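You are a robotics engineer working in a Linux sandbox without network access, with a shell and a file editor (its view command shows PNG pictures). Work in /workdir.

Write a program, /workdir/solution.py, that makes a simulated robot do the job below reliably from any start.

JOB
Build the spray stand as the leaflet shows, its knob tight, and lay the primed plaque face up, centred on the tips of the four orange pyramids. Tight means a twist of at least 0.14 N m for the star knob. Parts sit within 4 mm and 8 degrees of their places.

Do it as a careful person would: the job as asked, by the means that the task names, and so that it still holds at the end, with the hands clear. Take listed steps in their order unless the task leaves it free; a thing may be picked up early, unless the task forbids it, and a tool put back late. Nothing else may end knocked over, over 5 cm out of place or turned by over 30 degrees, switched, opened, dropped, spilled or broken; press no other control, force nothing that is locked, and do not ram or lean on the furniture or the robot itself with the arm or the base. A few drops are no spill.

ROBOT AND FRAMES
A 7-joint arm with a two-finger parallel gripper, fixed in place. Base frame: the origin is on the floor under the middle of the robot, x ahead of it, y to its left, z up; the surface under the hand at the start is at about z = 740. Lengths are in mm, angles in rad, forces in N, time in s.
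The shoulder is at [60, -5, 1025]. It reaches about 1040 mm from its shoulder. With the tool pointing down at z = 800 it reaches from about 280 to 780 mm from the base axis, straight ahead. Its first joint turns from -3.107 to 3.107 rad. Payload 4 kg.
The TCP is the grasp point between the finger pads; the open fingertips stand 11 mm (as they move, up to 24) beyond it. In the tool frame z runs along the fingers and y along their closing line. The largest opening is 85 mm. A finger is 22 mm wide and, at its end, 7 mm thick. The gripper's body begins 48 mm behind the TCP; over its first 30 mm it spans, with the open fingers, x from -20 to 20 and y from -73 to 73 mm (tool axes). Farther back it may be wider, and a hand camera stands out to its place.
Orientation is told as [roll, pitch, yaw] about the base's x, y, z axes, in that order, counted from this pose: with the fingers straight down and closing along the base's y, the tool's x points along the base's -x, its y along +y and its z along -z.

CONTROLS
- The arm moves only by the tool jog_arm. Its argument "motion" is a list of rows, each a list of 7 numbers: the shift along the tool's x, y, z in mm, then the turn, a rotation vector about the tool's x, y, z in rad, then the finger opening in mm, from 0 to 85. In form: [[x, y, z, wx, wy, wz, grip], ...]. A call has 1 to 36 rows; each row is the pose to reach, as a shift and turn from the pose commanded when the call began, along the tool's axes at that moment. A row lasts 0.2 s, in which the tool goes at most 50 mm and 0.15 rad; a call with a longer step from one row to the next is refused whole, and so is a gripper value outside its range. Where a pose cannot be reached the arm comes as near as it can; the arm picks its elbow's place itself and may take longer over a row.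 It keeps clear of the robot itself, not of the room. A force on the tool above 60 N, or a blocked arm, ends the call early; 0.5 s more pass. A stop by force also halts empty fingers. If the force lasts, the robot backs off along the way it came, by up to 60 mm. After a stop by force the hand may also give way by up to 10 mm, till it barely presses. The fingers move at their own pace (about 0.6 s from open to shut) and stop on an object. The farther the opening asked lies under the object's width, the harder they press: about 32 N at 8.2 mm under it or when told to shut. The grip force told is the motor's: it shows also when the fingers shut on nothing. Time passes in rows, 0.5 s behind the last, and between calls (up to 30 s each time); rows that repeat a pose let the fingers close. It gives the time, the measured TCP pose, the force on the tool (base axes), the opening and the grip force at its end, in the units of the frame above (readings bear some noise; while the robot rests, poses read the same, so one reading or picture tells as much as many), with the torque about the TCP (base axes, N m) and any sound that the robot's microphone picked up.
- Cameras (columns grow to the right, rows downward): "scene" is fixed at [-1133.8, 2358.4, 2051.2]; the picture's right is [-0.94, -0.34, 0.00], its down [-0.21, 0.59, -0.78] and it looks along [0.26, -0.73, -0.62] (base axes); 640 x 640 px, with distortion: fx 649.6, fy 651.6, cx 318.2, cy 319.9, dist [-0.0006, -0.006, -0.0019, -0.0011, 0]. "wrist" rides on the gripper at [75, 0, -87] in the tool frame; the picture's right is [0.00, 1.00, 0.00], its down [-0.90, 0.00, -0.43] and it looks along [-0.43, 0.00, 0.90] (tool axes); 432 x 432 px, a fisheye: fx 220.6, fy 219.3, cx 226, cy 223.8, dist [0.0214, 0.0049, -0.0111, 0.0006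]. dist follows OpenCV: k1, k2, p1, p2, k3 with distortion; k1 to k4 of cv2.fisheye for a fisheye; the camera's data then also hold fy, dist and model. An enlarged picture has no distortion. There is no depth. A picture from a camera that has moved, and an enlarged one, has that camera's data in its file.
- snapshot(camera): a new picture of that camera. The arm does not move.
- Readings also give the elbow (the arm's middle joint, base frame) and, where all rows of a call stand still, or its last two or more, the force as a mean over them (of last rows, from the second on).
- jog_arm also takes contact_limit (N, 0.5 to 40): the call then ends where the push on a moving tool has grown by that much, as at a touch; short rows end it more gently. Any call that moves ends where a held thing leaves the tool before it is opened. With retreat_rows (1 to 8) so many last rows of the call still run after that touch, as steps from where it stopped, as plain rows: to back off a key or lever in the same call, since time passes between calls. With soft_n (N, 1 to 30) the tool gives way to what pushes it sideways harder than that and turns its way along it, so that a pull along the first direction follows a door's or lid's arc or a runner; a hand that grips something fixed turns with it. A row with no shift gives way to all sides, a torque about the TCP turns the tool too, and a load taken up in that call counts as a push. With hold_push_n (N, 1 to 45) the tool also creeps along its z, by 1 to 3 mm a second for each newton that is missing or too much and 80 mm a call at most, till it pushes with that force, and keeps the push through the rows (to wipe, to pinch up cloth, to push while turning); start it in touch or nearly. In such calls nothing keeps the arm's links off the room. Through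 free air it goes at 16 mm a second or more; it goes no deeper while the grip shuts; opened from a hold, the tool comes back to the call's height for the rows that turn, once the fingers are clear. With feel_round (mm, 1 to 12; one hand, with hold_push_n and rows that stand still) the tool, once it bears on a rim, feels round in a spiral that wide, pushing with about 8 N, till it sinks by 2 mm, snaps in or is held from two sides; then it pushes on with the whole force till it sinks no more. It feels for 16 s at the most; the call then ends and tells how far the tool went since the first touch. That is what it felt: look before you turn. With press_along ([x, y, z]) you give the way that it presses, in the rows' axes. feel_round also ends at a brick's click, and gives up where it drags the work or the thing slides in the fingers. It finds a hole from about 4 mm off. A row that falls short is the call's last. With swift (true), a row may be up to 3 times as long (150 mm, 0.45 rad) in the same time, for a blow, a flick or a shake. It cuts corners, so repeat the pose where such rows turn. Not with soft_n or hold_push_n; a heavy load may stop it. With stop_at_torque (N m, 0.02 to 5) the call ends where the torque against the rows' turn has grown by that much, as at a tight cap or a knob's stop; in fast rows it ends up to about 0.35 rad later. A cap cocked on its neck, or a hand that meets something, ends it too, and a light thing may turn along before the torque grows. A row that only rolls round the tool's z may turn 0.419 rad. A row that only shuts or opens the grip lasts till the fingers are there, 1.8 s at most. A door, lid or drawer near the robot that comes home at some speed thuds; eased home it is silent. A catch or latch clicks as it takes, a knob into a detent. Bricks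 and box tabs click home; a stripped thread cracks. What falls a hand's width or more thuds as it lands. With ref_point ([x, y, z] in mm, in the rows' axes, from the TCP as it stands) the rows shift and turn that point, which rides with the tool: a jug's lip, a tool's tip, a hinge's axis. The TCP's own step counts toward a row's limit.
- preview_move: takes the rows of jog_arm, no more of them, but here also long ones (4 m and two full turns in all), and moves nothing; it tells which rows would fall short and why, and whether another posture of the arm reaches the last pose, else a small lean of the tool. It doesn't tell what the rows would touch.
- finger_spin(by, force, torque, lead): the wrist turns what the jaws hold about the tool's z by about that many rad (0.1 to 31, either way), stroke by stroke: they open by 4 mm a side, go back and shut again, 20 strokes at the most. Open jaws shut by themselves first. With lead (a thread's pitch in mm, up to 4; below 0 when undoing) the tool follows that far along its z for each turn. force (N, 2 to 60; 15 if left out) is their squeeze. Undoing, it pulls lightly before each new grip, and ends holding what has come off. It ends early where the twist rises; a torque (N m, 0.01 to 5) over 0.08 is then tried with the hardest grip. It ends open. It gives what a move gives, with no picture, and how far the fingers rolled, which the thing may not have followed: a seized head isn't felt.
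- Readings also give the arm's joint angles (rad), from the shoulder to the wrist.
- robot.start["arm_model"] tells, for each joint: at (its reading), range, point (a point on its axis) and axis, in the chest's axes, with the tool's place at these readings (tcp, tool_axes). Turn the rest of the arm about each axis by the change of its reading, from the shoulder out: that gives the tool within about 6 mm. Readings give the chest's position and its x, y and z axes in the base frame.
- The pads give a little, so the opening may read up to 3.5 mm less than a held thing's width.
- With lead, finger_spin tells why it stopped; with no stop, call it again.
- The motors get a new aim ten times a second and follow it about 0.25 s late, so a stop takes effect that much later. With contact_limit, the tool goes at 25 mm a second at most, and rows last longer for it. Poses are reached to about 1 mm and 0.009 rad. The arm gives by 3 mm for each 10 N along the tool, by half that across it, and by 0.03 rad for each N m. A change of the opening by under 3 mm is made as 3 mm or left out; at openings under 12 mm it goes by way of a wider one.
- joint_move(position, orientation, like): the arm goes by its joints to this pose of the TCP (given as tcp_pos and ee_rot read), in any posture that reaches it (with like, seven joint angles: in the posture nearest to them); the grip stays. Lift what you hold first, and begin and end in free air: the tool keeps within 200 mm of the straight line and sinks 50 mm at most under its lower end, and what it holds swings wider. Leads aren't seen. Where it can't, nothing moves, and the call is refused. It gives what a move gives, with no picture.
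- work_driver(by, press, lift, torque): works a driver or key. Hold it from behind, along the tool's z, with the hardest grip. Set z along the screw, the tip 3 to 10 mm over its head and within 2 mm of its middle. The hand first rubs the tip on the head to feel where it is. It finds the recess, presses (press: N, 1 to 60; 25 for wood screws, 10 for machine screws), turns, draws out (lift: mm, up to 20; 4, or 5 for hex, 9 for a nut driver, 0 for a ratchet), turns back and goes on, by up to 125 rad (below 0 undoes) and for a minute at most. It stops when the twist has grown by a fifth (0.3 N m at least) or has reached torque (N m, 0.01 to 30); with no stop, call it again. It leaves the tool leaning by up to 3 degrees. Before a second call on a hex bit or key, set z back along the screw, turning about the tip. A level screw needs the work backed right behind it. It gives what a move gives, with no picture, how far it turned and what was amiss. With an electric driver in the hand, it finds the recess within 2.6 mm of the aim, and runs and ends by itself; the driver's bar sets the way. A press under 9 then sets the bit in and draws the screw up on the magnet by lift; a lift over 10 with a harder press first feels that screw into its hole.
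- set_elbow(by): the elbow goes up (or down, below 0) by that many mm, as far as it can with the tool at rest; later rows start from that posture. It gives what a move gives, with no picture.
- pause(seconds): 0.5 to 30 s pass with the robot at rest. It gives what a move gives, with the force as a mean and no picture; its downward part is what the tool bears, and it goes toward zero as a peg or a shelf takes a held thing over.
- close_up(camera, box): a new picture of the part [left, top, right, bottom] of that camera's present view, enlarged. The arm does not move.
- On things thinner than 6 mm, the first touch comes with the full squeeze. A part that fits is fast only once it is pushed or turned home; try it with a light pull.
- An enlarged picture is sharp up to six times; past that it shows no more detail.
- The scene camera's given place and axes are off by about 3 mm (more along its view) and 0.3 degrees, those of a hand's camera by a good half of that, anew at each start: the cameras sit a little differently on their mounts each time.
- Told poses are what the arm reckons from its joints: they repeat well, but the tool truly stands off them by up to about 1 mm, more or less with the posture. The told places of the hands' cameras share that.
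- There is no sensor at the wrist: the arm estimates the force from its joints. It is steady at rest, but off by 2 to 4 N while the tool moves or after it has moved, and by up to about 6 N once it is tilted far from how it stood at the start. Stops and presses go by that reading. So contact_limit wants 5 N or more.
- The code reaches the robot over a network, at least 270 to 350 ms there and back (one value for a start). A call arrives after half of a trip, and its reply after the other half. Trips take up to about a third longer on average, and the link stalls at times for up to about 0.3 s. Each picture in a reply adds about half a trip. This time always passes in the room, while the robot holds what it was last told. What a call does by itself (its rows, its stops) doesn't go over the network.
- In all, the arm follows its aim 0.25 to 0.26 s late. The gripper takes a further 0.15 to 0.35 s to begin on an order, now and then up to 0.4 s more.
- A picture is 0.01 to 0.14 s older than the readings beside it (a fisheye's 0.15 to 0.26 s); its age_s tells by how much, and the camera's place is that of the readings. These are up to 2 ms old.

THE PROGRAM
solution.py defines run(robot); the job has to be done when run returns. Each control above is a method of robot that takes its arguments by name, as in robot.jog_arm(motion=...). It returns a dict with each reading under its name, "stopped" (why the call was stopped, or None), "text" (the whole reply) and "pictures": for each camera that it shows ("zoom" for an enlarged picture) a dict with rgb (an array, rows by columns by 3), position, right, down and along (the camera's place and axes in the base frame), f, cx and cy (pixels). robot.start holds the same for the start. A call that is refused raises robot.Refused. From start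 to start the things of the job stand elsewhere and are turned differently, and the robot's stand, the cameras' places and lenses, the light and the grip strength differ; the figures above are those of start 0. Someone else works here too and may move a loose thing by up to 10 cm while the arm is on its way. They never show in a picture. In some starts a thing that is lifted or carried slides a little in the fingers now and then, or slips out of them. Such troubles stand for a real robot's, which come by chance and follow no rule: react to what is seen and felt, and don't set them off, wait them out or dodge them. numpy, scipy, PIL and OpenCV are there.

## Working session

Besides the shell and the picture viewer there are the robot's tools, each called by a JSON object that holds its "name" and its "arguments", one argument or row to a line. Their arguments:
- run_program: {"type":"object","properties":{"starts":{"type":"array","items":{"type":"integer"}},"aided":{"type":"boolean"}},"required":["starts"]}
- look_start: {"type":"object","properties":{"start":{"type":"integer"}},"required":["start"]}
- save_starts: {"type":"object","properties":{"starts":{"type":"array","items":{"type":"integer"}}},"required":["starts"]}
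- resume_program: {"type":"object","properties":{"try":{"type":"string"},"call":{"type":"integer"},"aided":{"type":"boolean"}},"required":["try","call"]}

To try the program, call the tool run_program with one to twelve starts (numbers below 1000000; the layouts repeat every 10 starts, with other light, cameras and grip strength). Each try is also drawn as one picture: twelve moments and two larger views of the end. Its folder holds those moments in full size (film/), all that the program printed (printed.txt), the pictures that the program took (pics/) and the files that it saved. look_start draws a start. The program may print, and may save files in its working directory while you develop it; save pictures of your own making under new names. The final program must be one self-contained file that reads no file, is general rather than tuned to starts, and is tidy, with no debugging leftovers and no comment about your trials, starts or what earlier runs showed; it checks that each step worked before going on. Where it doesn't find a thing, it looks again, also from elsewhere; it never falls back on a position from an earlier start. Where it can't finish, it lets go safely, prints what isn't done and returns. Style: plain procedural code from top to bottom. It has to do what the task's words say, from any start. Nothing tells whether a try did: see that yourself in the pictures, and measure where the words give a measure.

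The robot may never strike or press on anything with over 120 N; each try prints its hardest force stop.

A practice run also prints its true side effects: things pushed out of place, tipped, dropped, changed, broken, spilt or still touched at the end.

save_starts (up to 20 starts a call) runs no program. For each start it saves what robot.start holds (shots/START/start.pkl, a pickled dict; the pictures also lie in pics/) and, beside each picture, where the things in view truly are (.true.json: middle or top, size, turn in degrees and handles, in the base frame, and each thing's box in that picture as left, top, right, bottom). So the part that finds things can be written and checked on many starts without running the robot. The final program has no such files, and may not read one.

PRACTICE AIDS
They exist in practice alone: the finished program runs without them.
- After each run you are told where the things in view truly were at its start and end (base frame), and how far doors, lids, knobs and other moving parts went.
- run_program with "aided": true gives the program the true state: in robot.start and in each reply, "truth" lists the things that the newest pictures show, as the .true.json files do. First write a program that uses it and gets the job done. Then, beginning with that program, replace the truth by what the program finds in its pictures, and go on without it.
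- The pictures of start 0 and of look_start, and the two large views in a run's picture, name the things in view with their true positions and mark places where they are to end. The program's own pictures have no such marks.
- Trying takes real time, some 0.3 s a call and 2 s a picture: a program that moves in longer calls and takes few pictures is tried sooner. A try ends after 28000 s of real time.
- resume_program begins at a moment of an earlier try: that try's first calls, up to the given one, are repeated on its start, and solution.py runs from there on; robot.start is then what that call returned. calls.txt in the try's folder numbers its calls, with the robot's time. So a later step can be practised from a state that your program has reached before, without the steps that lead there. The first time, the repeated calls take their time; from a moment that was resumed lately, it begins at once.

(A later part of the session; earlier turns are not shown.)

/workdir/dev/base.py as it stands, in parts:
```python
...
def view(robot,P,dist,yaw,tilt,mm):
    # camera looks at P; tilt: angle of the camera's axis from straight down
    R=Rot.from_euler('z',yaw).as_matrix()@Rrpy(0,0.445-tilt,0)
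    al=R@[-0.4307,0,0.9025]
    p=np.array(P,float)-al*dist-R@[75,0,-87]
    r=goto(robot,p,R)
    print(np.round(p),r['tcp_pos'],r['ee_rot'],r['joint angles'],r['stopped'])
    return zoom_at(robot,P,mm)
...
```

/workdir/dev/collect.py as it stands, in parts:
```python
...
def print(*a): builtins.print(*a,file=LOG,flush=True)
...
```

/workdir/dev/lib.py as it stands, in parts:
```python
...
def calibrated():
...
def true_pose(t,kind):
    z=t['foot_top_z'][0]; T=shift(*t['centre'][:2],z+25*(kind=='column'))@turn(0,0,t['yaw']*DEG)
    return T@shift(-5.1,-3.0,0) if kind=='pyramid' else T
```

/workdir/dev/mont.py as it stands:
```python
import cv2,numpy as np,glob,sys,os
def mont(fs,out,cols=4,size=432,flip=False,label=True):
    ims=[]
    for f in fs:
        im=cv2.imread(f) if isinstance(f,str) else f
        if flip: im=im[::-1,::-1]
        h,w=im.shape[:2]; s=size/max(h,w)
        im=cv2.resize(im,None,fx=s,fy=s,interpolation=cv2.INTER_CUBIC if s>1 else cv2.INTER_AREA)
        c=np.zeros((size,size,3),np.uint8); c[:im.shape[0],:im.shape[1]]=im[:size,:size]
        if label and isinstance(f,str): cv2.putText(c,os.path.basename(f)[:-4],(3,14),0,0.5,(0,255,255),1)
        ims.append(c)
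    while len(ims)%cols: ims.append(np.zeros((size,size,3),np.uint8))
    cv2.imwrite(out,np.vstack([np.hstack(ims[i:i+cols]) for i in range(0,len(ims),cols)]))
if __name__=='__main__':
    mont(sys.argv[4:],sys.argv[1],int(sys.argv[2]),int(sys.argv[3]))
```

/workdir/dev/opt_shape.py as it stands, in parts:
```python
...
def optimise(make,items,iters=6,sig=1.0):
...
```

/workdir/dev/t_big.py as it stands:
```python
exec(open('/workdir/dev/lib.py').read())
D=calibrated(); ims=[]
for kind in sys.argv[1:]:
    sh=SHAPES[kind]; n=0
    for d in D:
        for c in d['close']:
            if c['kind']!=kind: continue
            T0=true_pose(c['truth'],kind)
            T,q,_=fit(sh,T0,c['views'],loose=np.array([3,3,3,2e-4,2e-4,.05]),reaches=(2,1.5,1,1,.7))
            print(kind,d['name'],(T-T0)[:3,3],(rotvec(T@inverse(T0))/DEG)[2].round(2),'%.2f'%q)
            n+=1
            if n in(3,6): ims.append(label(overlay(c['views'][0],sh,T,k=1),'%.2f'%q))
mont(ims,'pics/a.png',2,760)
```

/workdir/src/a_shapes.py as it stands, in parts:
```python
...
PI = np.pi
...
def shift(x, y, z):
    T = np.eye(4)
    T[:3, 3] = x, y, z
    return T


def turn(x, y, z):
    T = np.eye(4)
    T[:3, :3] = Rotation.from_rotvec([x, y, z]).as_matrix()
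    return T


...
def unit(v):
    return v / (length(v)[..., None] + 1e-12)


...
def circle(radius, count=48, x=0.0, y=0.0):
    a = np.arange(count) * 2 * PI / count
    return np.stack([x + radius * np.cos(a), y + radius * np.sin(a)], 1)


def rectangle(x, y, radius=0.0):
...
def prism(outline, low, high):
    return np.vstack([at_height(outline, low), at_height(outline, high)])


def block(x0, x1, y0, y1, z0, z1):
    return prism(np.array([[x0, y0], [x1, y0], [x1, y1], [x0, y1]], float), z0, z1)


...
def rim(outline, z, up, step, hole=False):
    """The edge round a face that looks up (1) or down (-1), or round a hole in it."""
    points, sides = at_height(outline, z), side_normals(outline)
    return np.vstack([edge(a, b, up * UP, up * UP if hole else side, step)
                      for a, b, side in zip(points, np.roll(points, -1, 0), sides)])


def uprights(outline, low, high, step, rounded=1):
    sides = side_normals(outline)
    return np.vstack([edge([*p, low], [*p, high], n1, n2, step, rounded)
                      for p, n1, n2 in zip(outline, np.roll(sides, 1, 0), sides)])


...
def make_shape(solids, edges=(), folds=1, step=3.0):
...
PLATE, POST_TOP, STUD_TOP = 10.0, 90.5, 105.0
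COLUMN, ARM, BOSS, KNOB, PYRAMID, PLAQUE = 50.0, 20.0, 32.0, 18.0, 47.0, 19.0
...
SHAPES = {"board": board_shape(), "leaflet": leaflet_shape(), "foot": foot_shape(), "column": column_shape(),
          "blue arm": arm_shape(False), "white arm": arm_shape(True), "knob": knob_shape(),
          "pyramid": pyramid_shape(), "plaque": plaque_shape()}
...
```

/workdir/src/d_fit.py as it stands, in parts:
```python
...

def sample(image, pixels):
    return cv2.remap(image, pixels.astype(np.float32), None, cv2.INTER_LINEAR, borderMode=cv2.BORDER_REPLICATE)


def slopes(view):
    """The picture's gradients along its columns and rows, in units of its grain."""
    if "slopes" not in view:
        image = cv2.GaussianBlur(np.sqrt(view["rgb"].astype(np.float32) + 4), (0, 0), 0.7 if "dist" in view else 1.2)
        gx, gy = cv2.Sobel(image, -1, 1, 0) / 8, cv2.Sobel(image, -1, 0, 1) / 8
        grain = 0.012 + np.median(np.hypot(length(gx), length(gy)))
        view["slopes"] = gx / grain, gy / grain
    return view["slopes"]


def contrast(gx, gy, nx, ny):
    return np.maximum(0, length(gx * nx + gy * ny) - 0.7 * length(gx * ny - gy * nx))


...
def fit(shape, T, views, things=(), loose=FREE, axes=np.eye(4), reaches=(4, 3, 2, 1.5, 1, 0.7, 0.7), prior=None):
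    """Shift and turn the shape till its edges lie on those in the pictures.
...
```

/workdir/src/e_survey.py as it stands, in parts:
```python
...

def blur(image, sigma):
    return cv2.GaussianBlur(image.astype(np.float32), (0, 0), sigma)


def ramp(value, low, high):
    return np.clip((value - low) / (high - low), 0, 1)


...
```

```bash
cd /workdir; python3 dev/t_big.py foot plaque
```

```text
foot 012_start10 [0.08 0.63 0.53] -0.05 0.49
foot 012_start18 [-0.61  0.3   0.28] 0.13 0.67
foot 014_start20 [ 0.04  0.33 -0.14] -0.01 0.55
foot 014_start21 [0.1  0.41 0.08] 0.05 0.76
foot 014_start22 [-0.36  0.27 -0.27] -0.22 0.65
foot 014_start23 [0.28 0.42 0.94] -0.03 0.59
foot 014_start24 [0.27 0.79 0.26] 0.19 0.74
foot 014_start25 [-0.23  0.25 -0.39] -0.08 0.77
foot 014_start26 [-1.14  0.69 -0.42] -0.32 0.51
foot 014_start27 [-0.27  0.05  0.29] 0.01 0.73
foot 014_start28 [-0.51  0.49  0.34] 0.01 0.65
foot 014_start29 [ 0.35 -0.06 -0.15] 0.19 0.76
plaque 012_start10 [0.74 0.28 0.  ] -0.03 0.64
plaque 012_start18 [0.13 0.14 0.4 ] 0.11 0.62
plaque 014_start20 [ 0.24  0.46 -0.99] 0.14 0.66
plaque 014_start21 [ 0.77  0.09 -0.24] -0.0 0.66
plaque 014_start22 [ 0.15 -0.   -0.56] -0.17 0.68
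plaque 014_start23 [ 1.3   0.21 -0.18] 0.02 0.69
plaque 014_start24 [1.15 0.62 0.38] 0.12 0.66
plaque 014_start25 [ 0.06  0.42 -0.28] -0.15 0.66
plaque 014_start26 [-0.54  0.18 -0.49] -0.16 0.67
plaque 014_start27 [ 0.45  0.5  -0.62] -0.03 0.69
plaque 014_start28 [ 0.8   0.29 -0.06] 0.08 0.58
plaque 014_start29 [ 0.22 -0.55 -0.53] 0.03 0.67
```

View /workdir/pics/a.png

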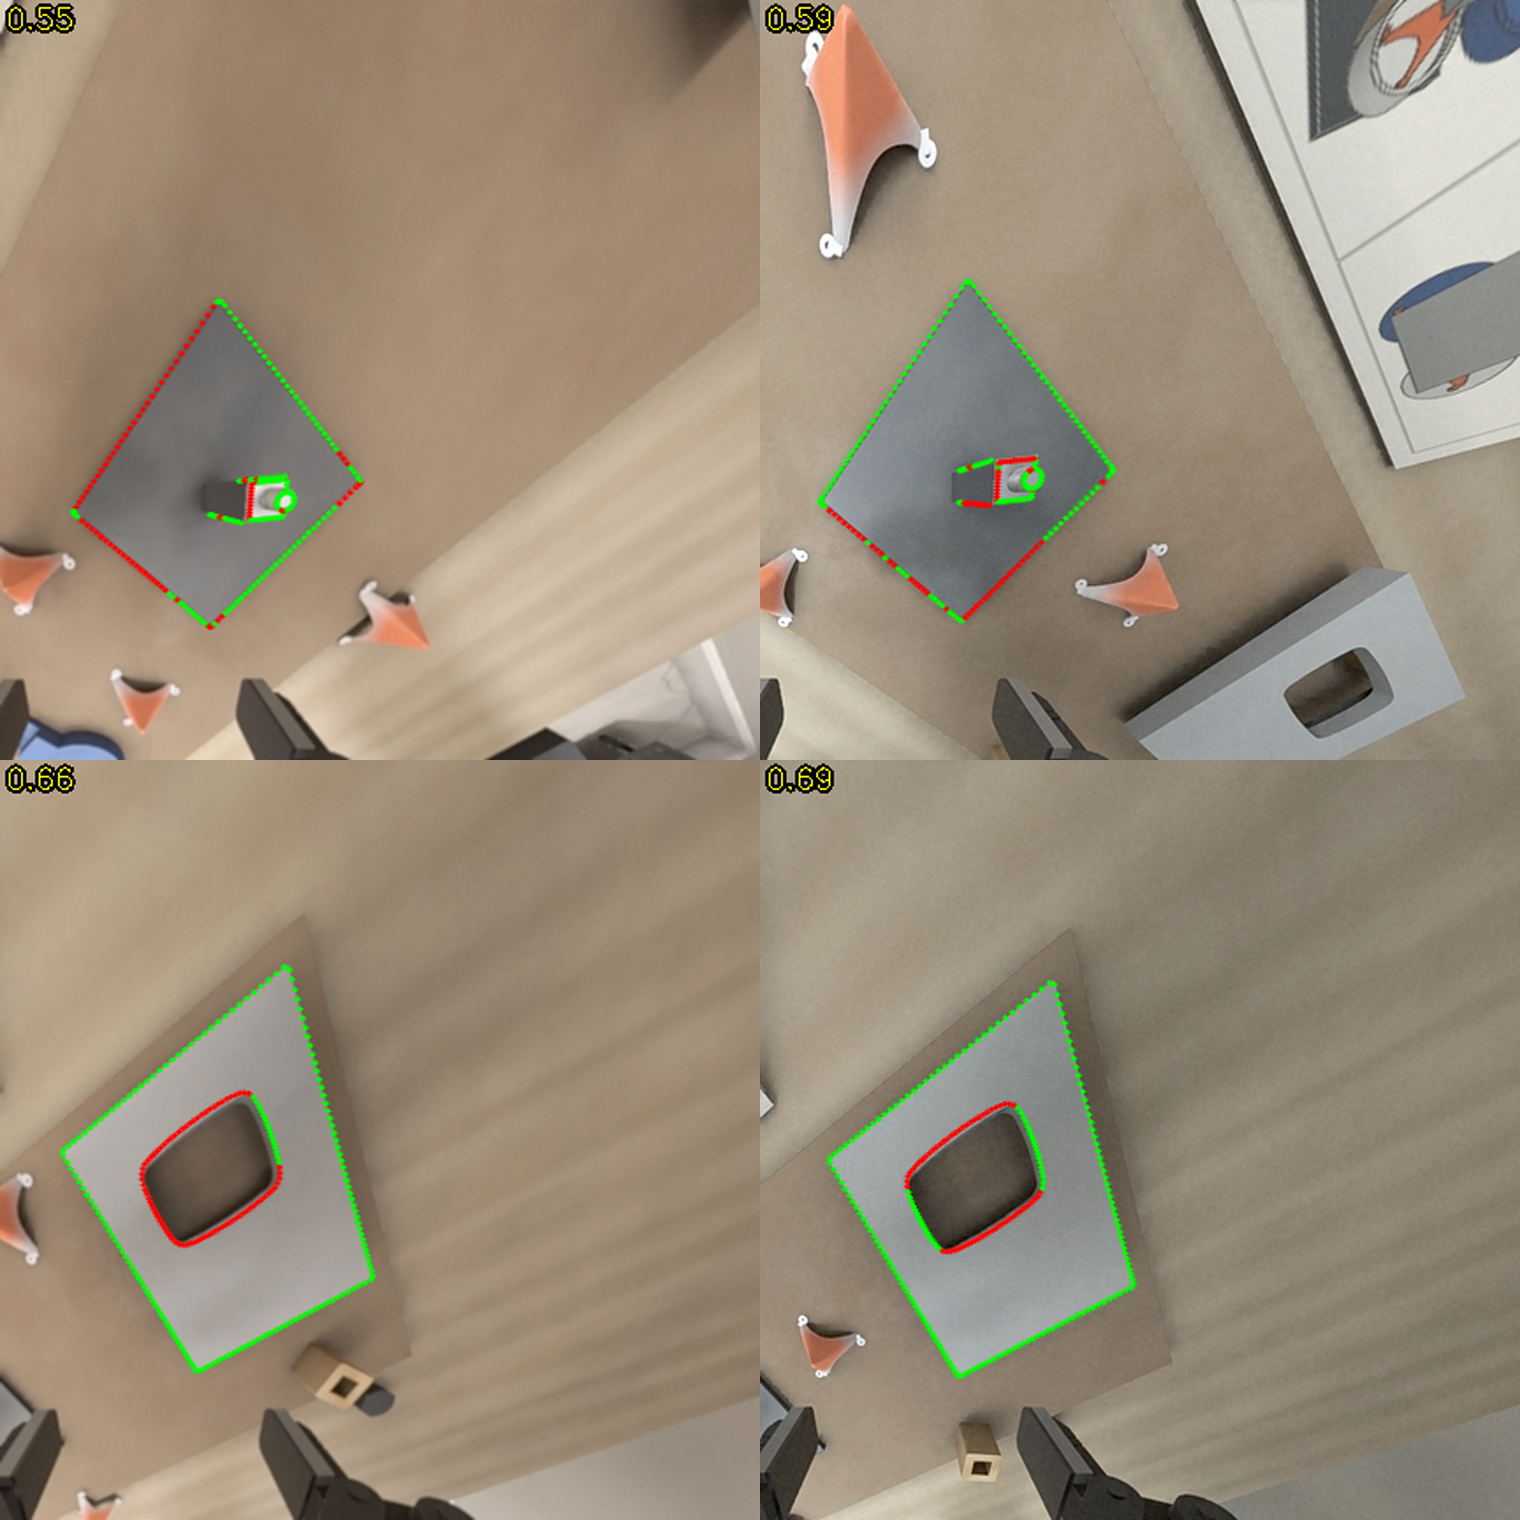

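```bash
cd /workdir; python3 - <<'E'
s=open('src/d_fit.py').read()
a=s.index('def slopes'); b=s.index('def contrast')
s=s[:a]+'''def slopes(view):
    """The gradients of the picture's lightness and two hues, along its columns and rows, in units of their grain."""
    if "slopes" not in view:
        image = np.sqrt(view["rgb"] + 4.0) @ unit(np.array([[1, 1, 1], [1, 0, -1], [1, -2, 1]])).T
        image = blur(image, 0.7 if "dist" in view else 1.2)
        gx, gy = cv2.Sobel(image, -1, 1, 0) / 8, cv2.Sobel(image, -1, 0, 1) / 8
        grain = np.float32(FLOOR + GAIN * np.median(np.hypot(gx, gy), (0, 1)))
        view["slopes"] = gx / grain, gy / grain
    return view["slopes"]


'''+s[b:]
s=s.replace('def sample(','''FLOOR, GAIN = np.array([0.012, 0.006, 0.006]), 1.3


def blur(image, sigma):
    return cv2.GaussianBlur(image.astype(np.float32), (0, 0), sigma)


def sample(''')
open('src/d_fit.py','w').write(s)
s=open('src/e_survey.py').read()
a=s.index('def blur'); b=s.index('def ramp'); s=s[:a]+s[b:]
open('src/e_survey.py','w').write(s)
E
cat > dev/t_grain.py <<'E'
exec(open('/workdir/dev/lib.py').read())
D=calibrated()
for d in D:
    v=d['close'][0]['views'][0]; im=blur(np.sqrt(v["rgb"] + 4.0) @ unit(np.array([[1, 1, 1], [1, 0, -1], [1, -2, 1]])).T,1.2)
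    print(d['name'],v['rgb'].shape,v['f'],np.median(np.hypot(cv2.Sobel(im,-1,1,0),cv2.Sobel(im,-1,0,1))/8,(0,1))*1000)
for fl,g in (([.012,.012,.012],1.3),([.012,.006,.006],1.3),([.012,.004,.004],1.3),([.012,.003,.003],1.5),([.008,.003,.003],1.5)):
    FLOOR,GAIN=np.array(fl),g; R={}
    for d in D:
        for c in d['close']:
            if c['truth']['tilt']: continue
            for v in c['views']: v.pop('slopes',None)
            k=c['kind']; T0=true_pose(c['truth'],k)
            q=fit(SHAPES[k],T0,c['views'],loose=np.array([3,3,3,2e-4,2e-4,.05]),reaches=(2,1.5,1,.7))[1]
            w=fit(SHAPES[k],shift(9,13,0)@T0@turn(0,0,.5),c['views'],reaches=(4,3,2,1.5,1,.7))[1]
            for v in c['views']: v.pop('slopes',None)
            R.setdefault(k,[]).append((q,w))
    print(fl,g,' | '.join('%s %.2f %.2f w%.2f'%(k[:3],np.mean(r,0)[0],np.min(r,0)[0],np.median(r,0)[1]) for k,r in R.items()))
E
python3 dev/t_grain.py
```

```text
012_start10 (432, 432, 3) 172.2 [50.91  8.82  5.02]
012_start18 (432, 432, 3) 162.6 [54.95 10.23  5.67]
014_start20 (432, 432, 3) 173.0 [50.38  8.64  4.38]
014_start21 (432, 432, 3) 172.3 [52.68  9.5   5.28]
014_start22 (432, 432, 3) 170.0 [53.77  9.63  5.46]
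014_start23 (432, 432, 3) 172.2 [62.4  11.96  8.06]
014_start24 (432, 432, 3) 169.0 [59.83 10.29  6.25]
014_start25 (432, 432, 3) 173.7 [57.16 12.25  8.29]
014_start26 (432, 432, 3) 172.7 [58.48 12.27  7.95]
014_start27 (432, 432, 3) 169.7 [52.86  9.73  4.99]
014_start28 (432, 432, 3) 163.8 [55.73 10.99  6.53]
014_start29 (432, 432, 3) 166.5 [53.17 10.52  6.33]
[0.012, 0.012, 0.012] 1.3 whi 0.60 0.51 w0.05 | blu 0.58 0.51 w0.06 | pyr 0.88 0.81 w0.16 | foo 0.70 0.66 w0.11 | pla 0.65 0.56 w0.06 | col 0.88 0.77 w0.18 | kno 0.85 0.81 w0.09
[0.012, 0.006, 0.006] 1.3 whi 0.59 0.49 w0.06 | blu 0.54 0.48 w0.06 | pyr 0.88 0.81 w0.16 | foo 0.72 0.70 w0.12 | pla 0.64 0.54 w0.06 | col 0.89 0.78 w0.18 | kno 0.86 0.81 w0.10
[0.012, 0.004, 0.004] 1.3 whi 0.59 0.49 w0.06 | blu 0.52 0.47 w0.06 | pyr 0.88 0.81 w0.16 | foo 0.73 0.71 w0.12 | pla 0.64 0.54 w0.07 | col 0.89 0.78 w0.18 | kno 0.85 0.82 w0.11
[0.012, 0.003, 0.003] 1.5 whi 0.58 0.48 w0.05 | blu 0.51 0.46 w0.06 | pyr 0.88 0.81 w0.16 | foo 0.74 0.72 w0.12 | pla 0.63 0.53 w0.06 | col 0.89 0.78 w0.18 | kno 0.85 0.82 w0.10
[0.008, 0.003, 0.003] 1.5 whi 0.59 0.48 w0.06 | blu 0.52 0.46 w0.06 | pyr 0.88 0.81 w0.16 | foo 0.73 0.71 w0.12 | pla 0.64 0.53 w0.06 | col 0.89 0.78 w0.18 | kno 0.85 0.82 w0.11
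```

```bash
cd /workdir; python3 - <<'E'
s=open('src/d_fit.py').read()
s=s.replace("FLOOR, GAIN = np.array([0.012, 0.006, 0.006]), 1.3\n\n\n","").replace("np.float32(FLOOR + GAIN * np.median(np.hypot(gx, gy), (0, 1)))","0.012 + 1.3 * np.median(np.hypot(gx, gy), (0, 1))")
open('src/d_fit.py','w').write(s)
E
cat > dev/opt2.py <<'E'
exec(open('/workdir/dev/opt_shape.py').read().split("if __name__")[0])
def plaque_p(p=(146,178,40.5,40.2,39.3,37.6,23,33.5,26.9,28.6,29.8,30.2,29.5,0.)):
    outline = rectangle(p[0], p[1])
    quarter = np.array([[p[2], 0], [p[3], 9], [p[4], 17], [p[5], 23], [p[7], p[8]], [26, p[9]], [13, p[10]]])
    half = np.vstack([quarter, [[0, p[11]]], quarter[:0:-1] * [-1, 1]])
    window = np.vstack([half, -half]) + [p[13], p[12]]
    solids = [block(-73, 73, -89, -1, 0, PLAQUE), block(-73, 73, 60, 89, 0, PLAQUE),block(-73, -41, 0, 59, 0, PLAQUE), block(41, 73, 0, 59, 0, PLAQUE)]
    shape = make_shape(solids, [rim(outline, PLAQUE, 1, 4.01), rim(outline, 0, -1, 8.01), rim(window, PLAQUE, 1, 2.5, True)],step=20)
    return shape
def foot_p(p=(130,10,16,13.6,90.5,3,105)):
    plate = rectangle(p[0], p[0], 2)
    slant = turn(0, 0, PI / 4)[:2, :2]
    post, top = rectangle(p[2], p[2]) @ slant, rectangle(p[3], p[3]) @ slant
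    return make_shape(
        [prism(plate, 0, p[1]), prism(post, p[1], p[4]), prism(circle(3.6, 8), p[4], p[6])],
        [rim(plate, p[1], 1, 4.01), rim(top, p[4], 1, 1.2, True), rim(circle(p[5], 20), p[6], 1, 1, True),
         uprights(post, 30, POST_TOP - 3, 4)], 4,step=20)
D=calibrated()
for kind,mk in(('plaque',plaque_p),('foot',foot_p)):
    items=[dict(views=c['views'],T=true_pose(c['truth'],kind),loose=np.array([1,1,.1,2e-4,2e-4,.02])) for d in D for c in d['close'] if c['kind']==kind]
    optimise(mk,items)
E
python3 dev/opt2.py; ls runs/006_start1/pics | head -80; grep -n "close_up" runs/006_start1/calls.txt | head -40
```

```text
0 q 0.643 min 0.57
1 q 0.893 min 0.82
2 q 0.900 min 0.84
3 q 0.900 min 0.84
4 q 0.899 min 0.84
5 q 0.899 min 0.84
(146.22, 177.94, 39.65, 39.26, 38.54, 36.44, 23.0, 32.59, 25.2, 26.1, 27.06, 27.43, 29.32, 0.14)
[0.07 0.07 0.14 0.11 0.12 0.17 1.   0.54 0.2  0.1  0.09 0.12 0.05 0.06]
0 q 0.655 min 0.58
1 q 0.739 min 0.69
2 q 0.743 min 0.68
3 q 0.752 min 0.68
4 q 0.758 min 0.68
5 q 0.763 min 0.67
(128.08, 10.87, 16.0, 14.49, 90.42, 3.03, 105.42)
[0.13 0.17 0.16 0.11 0.19 0.07 0.2 ]
000_scene.json
000_scene.png
000_wrist.json
000_wrist.png
006_zoom.json
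006_zoom.png
009_zoom.json
009_zoom.png
014_zoom.json
014_zoom.png
015_wrist.json
015_wrist.png
021_zoom.json
021_zoom.png
028_zoom.json
028_zoom.png
037_zoom.json
037_zoom.png
038_wrist.json
038_wrist.png
044_zoom.json
044_zoom.png
049_zoom.json
049_zoom.png
058_zoom.json
058_zoom.png
059_wrist.json
059_wrist.png
065_zoom.json
065_zoom.png
070_zoom.json
070_zoom.png
075_zoom.json
075_zoom.png
080_zoom.json
080_zoom.png
081_wrist.json
081_wrist.png
087_zoom.json
087_zoom.png
089_zoom.json
089_zoom.png
093_zoom.json
093_zoom.png
096_zoom.json
096_zoom.png
099_zoom.json
099_zoom.png
101_zoom.json
101_zoom.png
5:5 14.7 s close_up
7:7 16.9 s close_up
11:11 24.6 s close_up
17:17 31.6 s close_up
22:22 42.1 s close_up
29:29 54.0 s close_up
35:35 60.4 s close_up
39:39 67.5 s close_up
46:46 79.4 s close_up
52:52 86.2 s close_up
56:56 94.0 s close_up
60:60 100.2 s close_up
64:64 107.9 s close_up
70:70 114.5 s close_up
72:72 116.8 s close_up
74:74 182.2 s close_up
76:76 243.4 s close_up
78:78 300.3 s close_up
80:80 312.9 s close_up
```

```bash
cd /workdir; cd runs/006_start1/pics; python3 ../../../dev/mont.py /workdir/pics/a.png 4 432 006_zoom.png 009_zoom.png 014_zoom.png 021_zoom.png 028_zoom.png 037_zoom.png 044_zoom.png 049_zoom.png 058_zoom.png 065_zoom.png 070_zoom.png 075_zoom.png 080_zoom.png 087_zoom.png 093_zoom.png 101_zoom.png
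```

```text
(no output)
```

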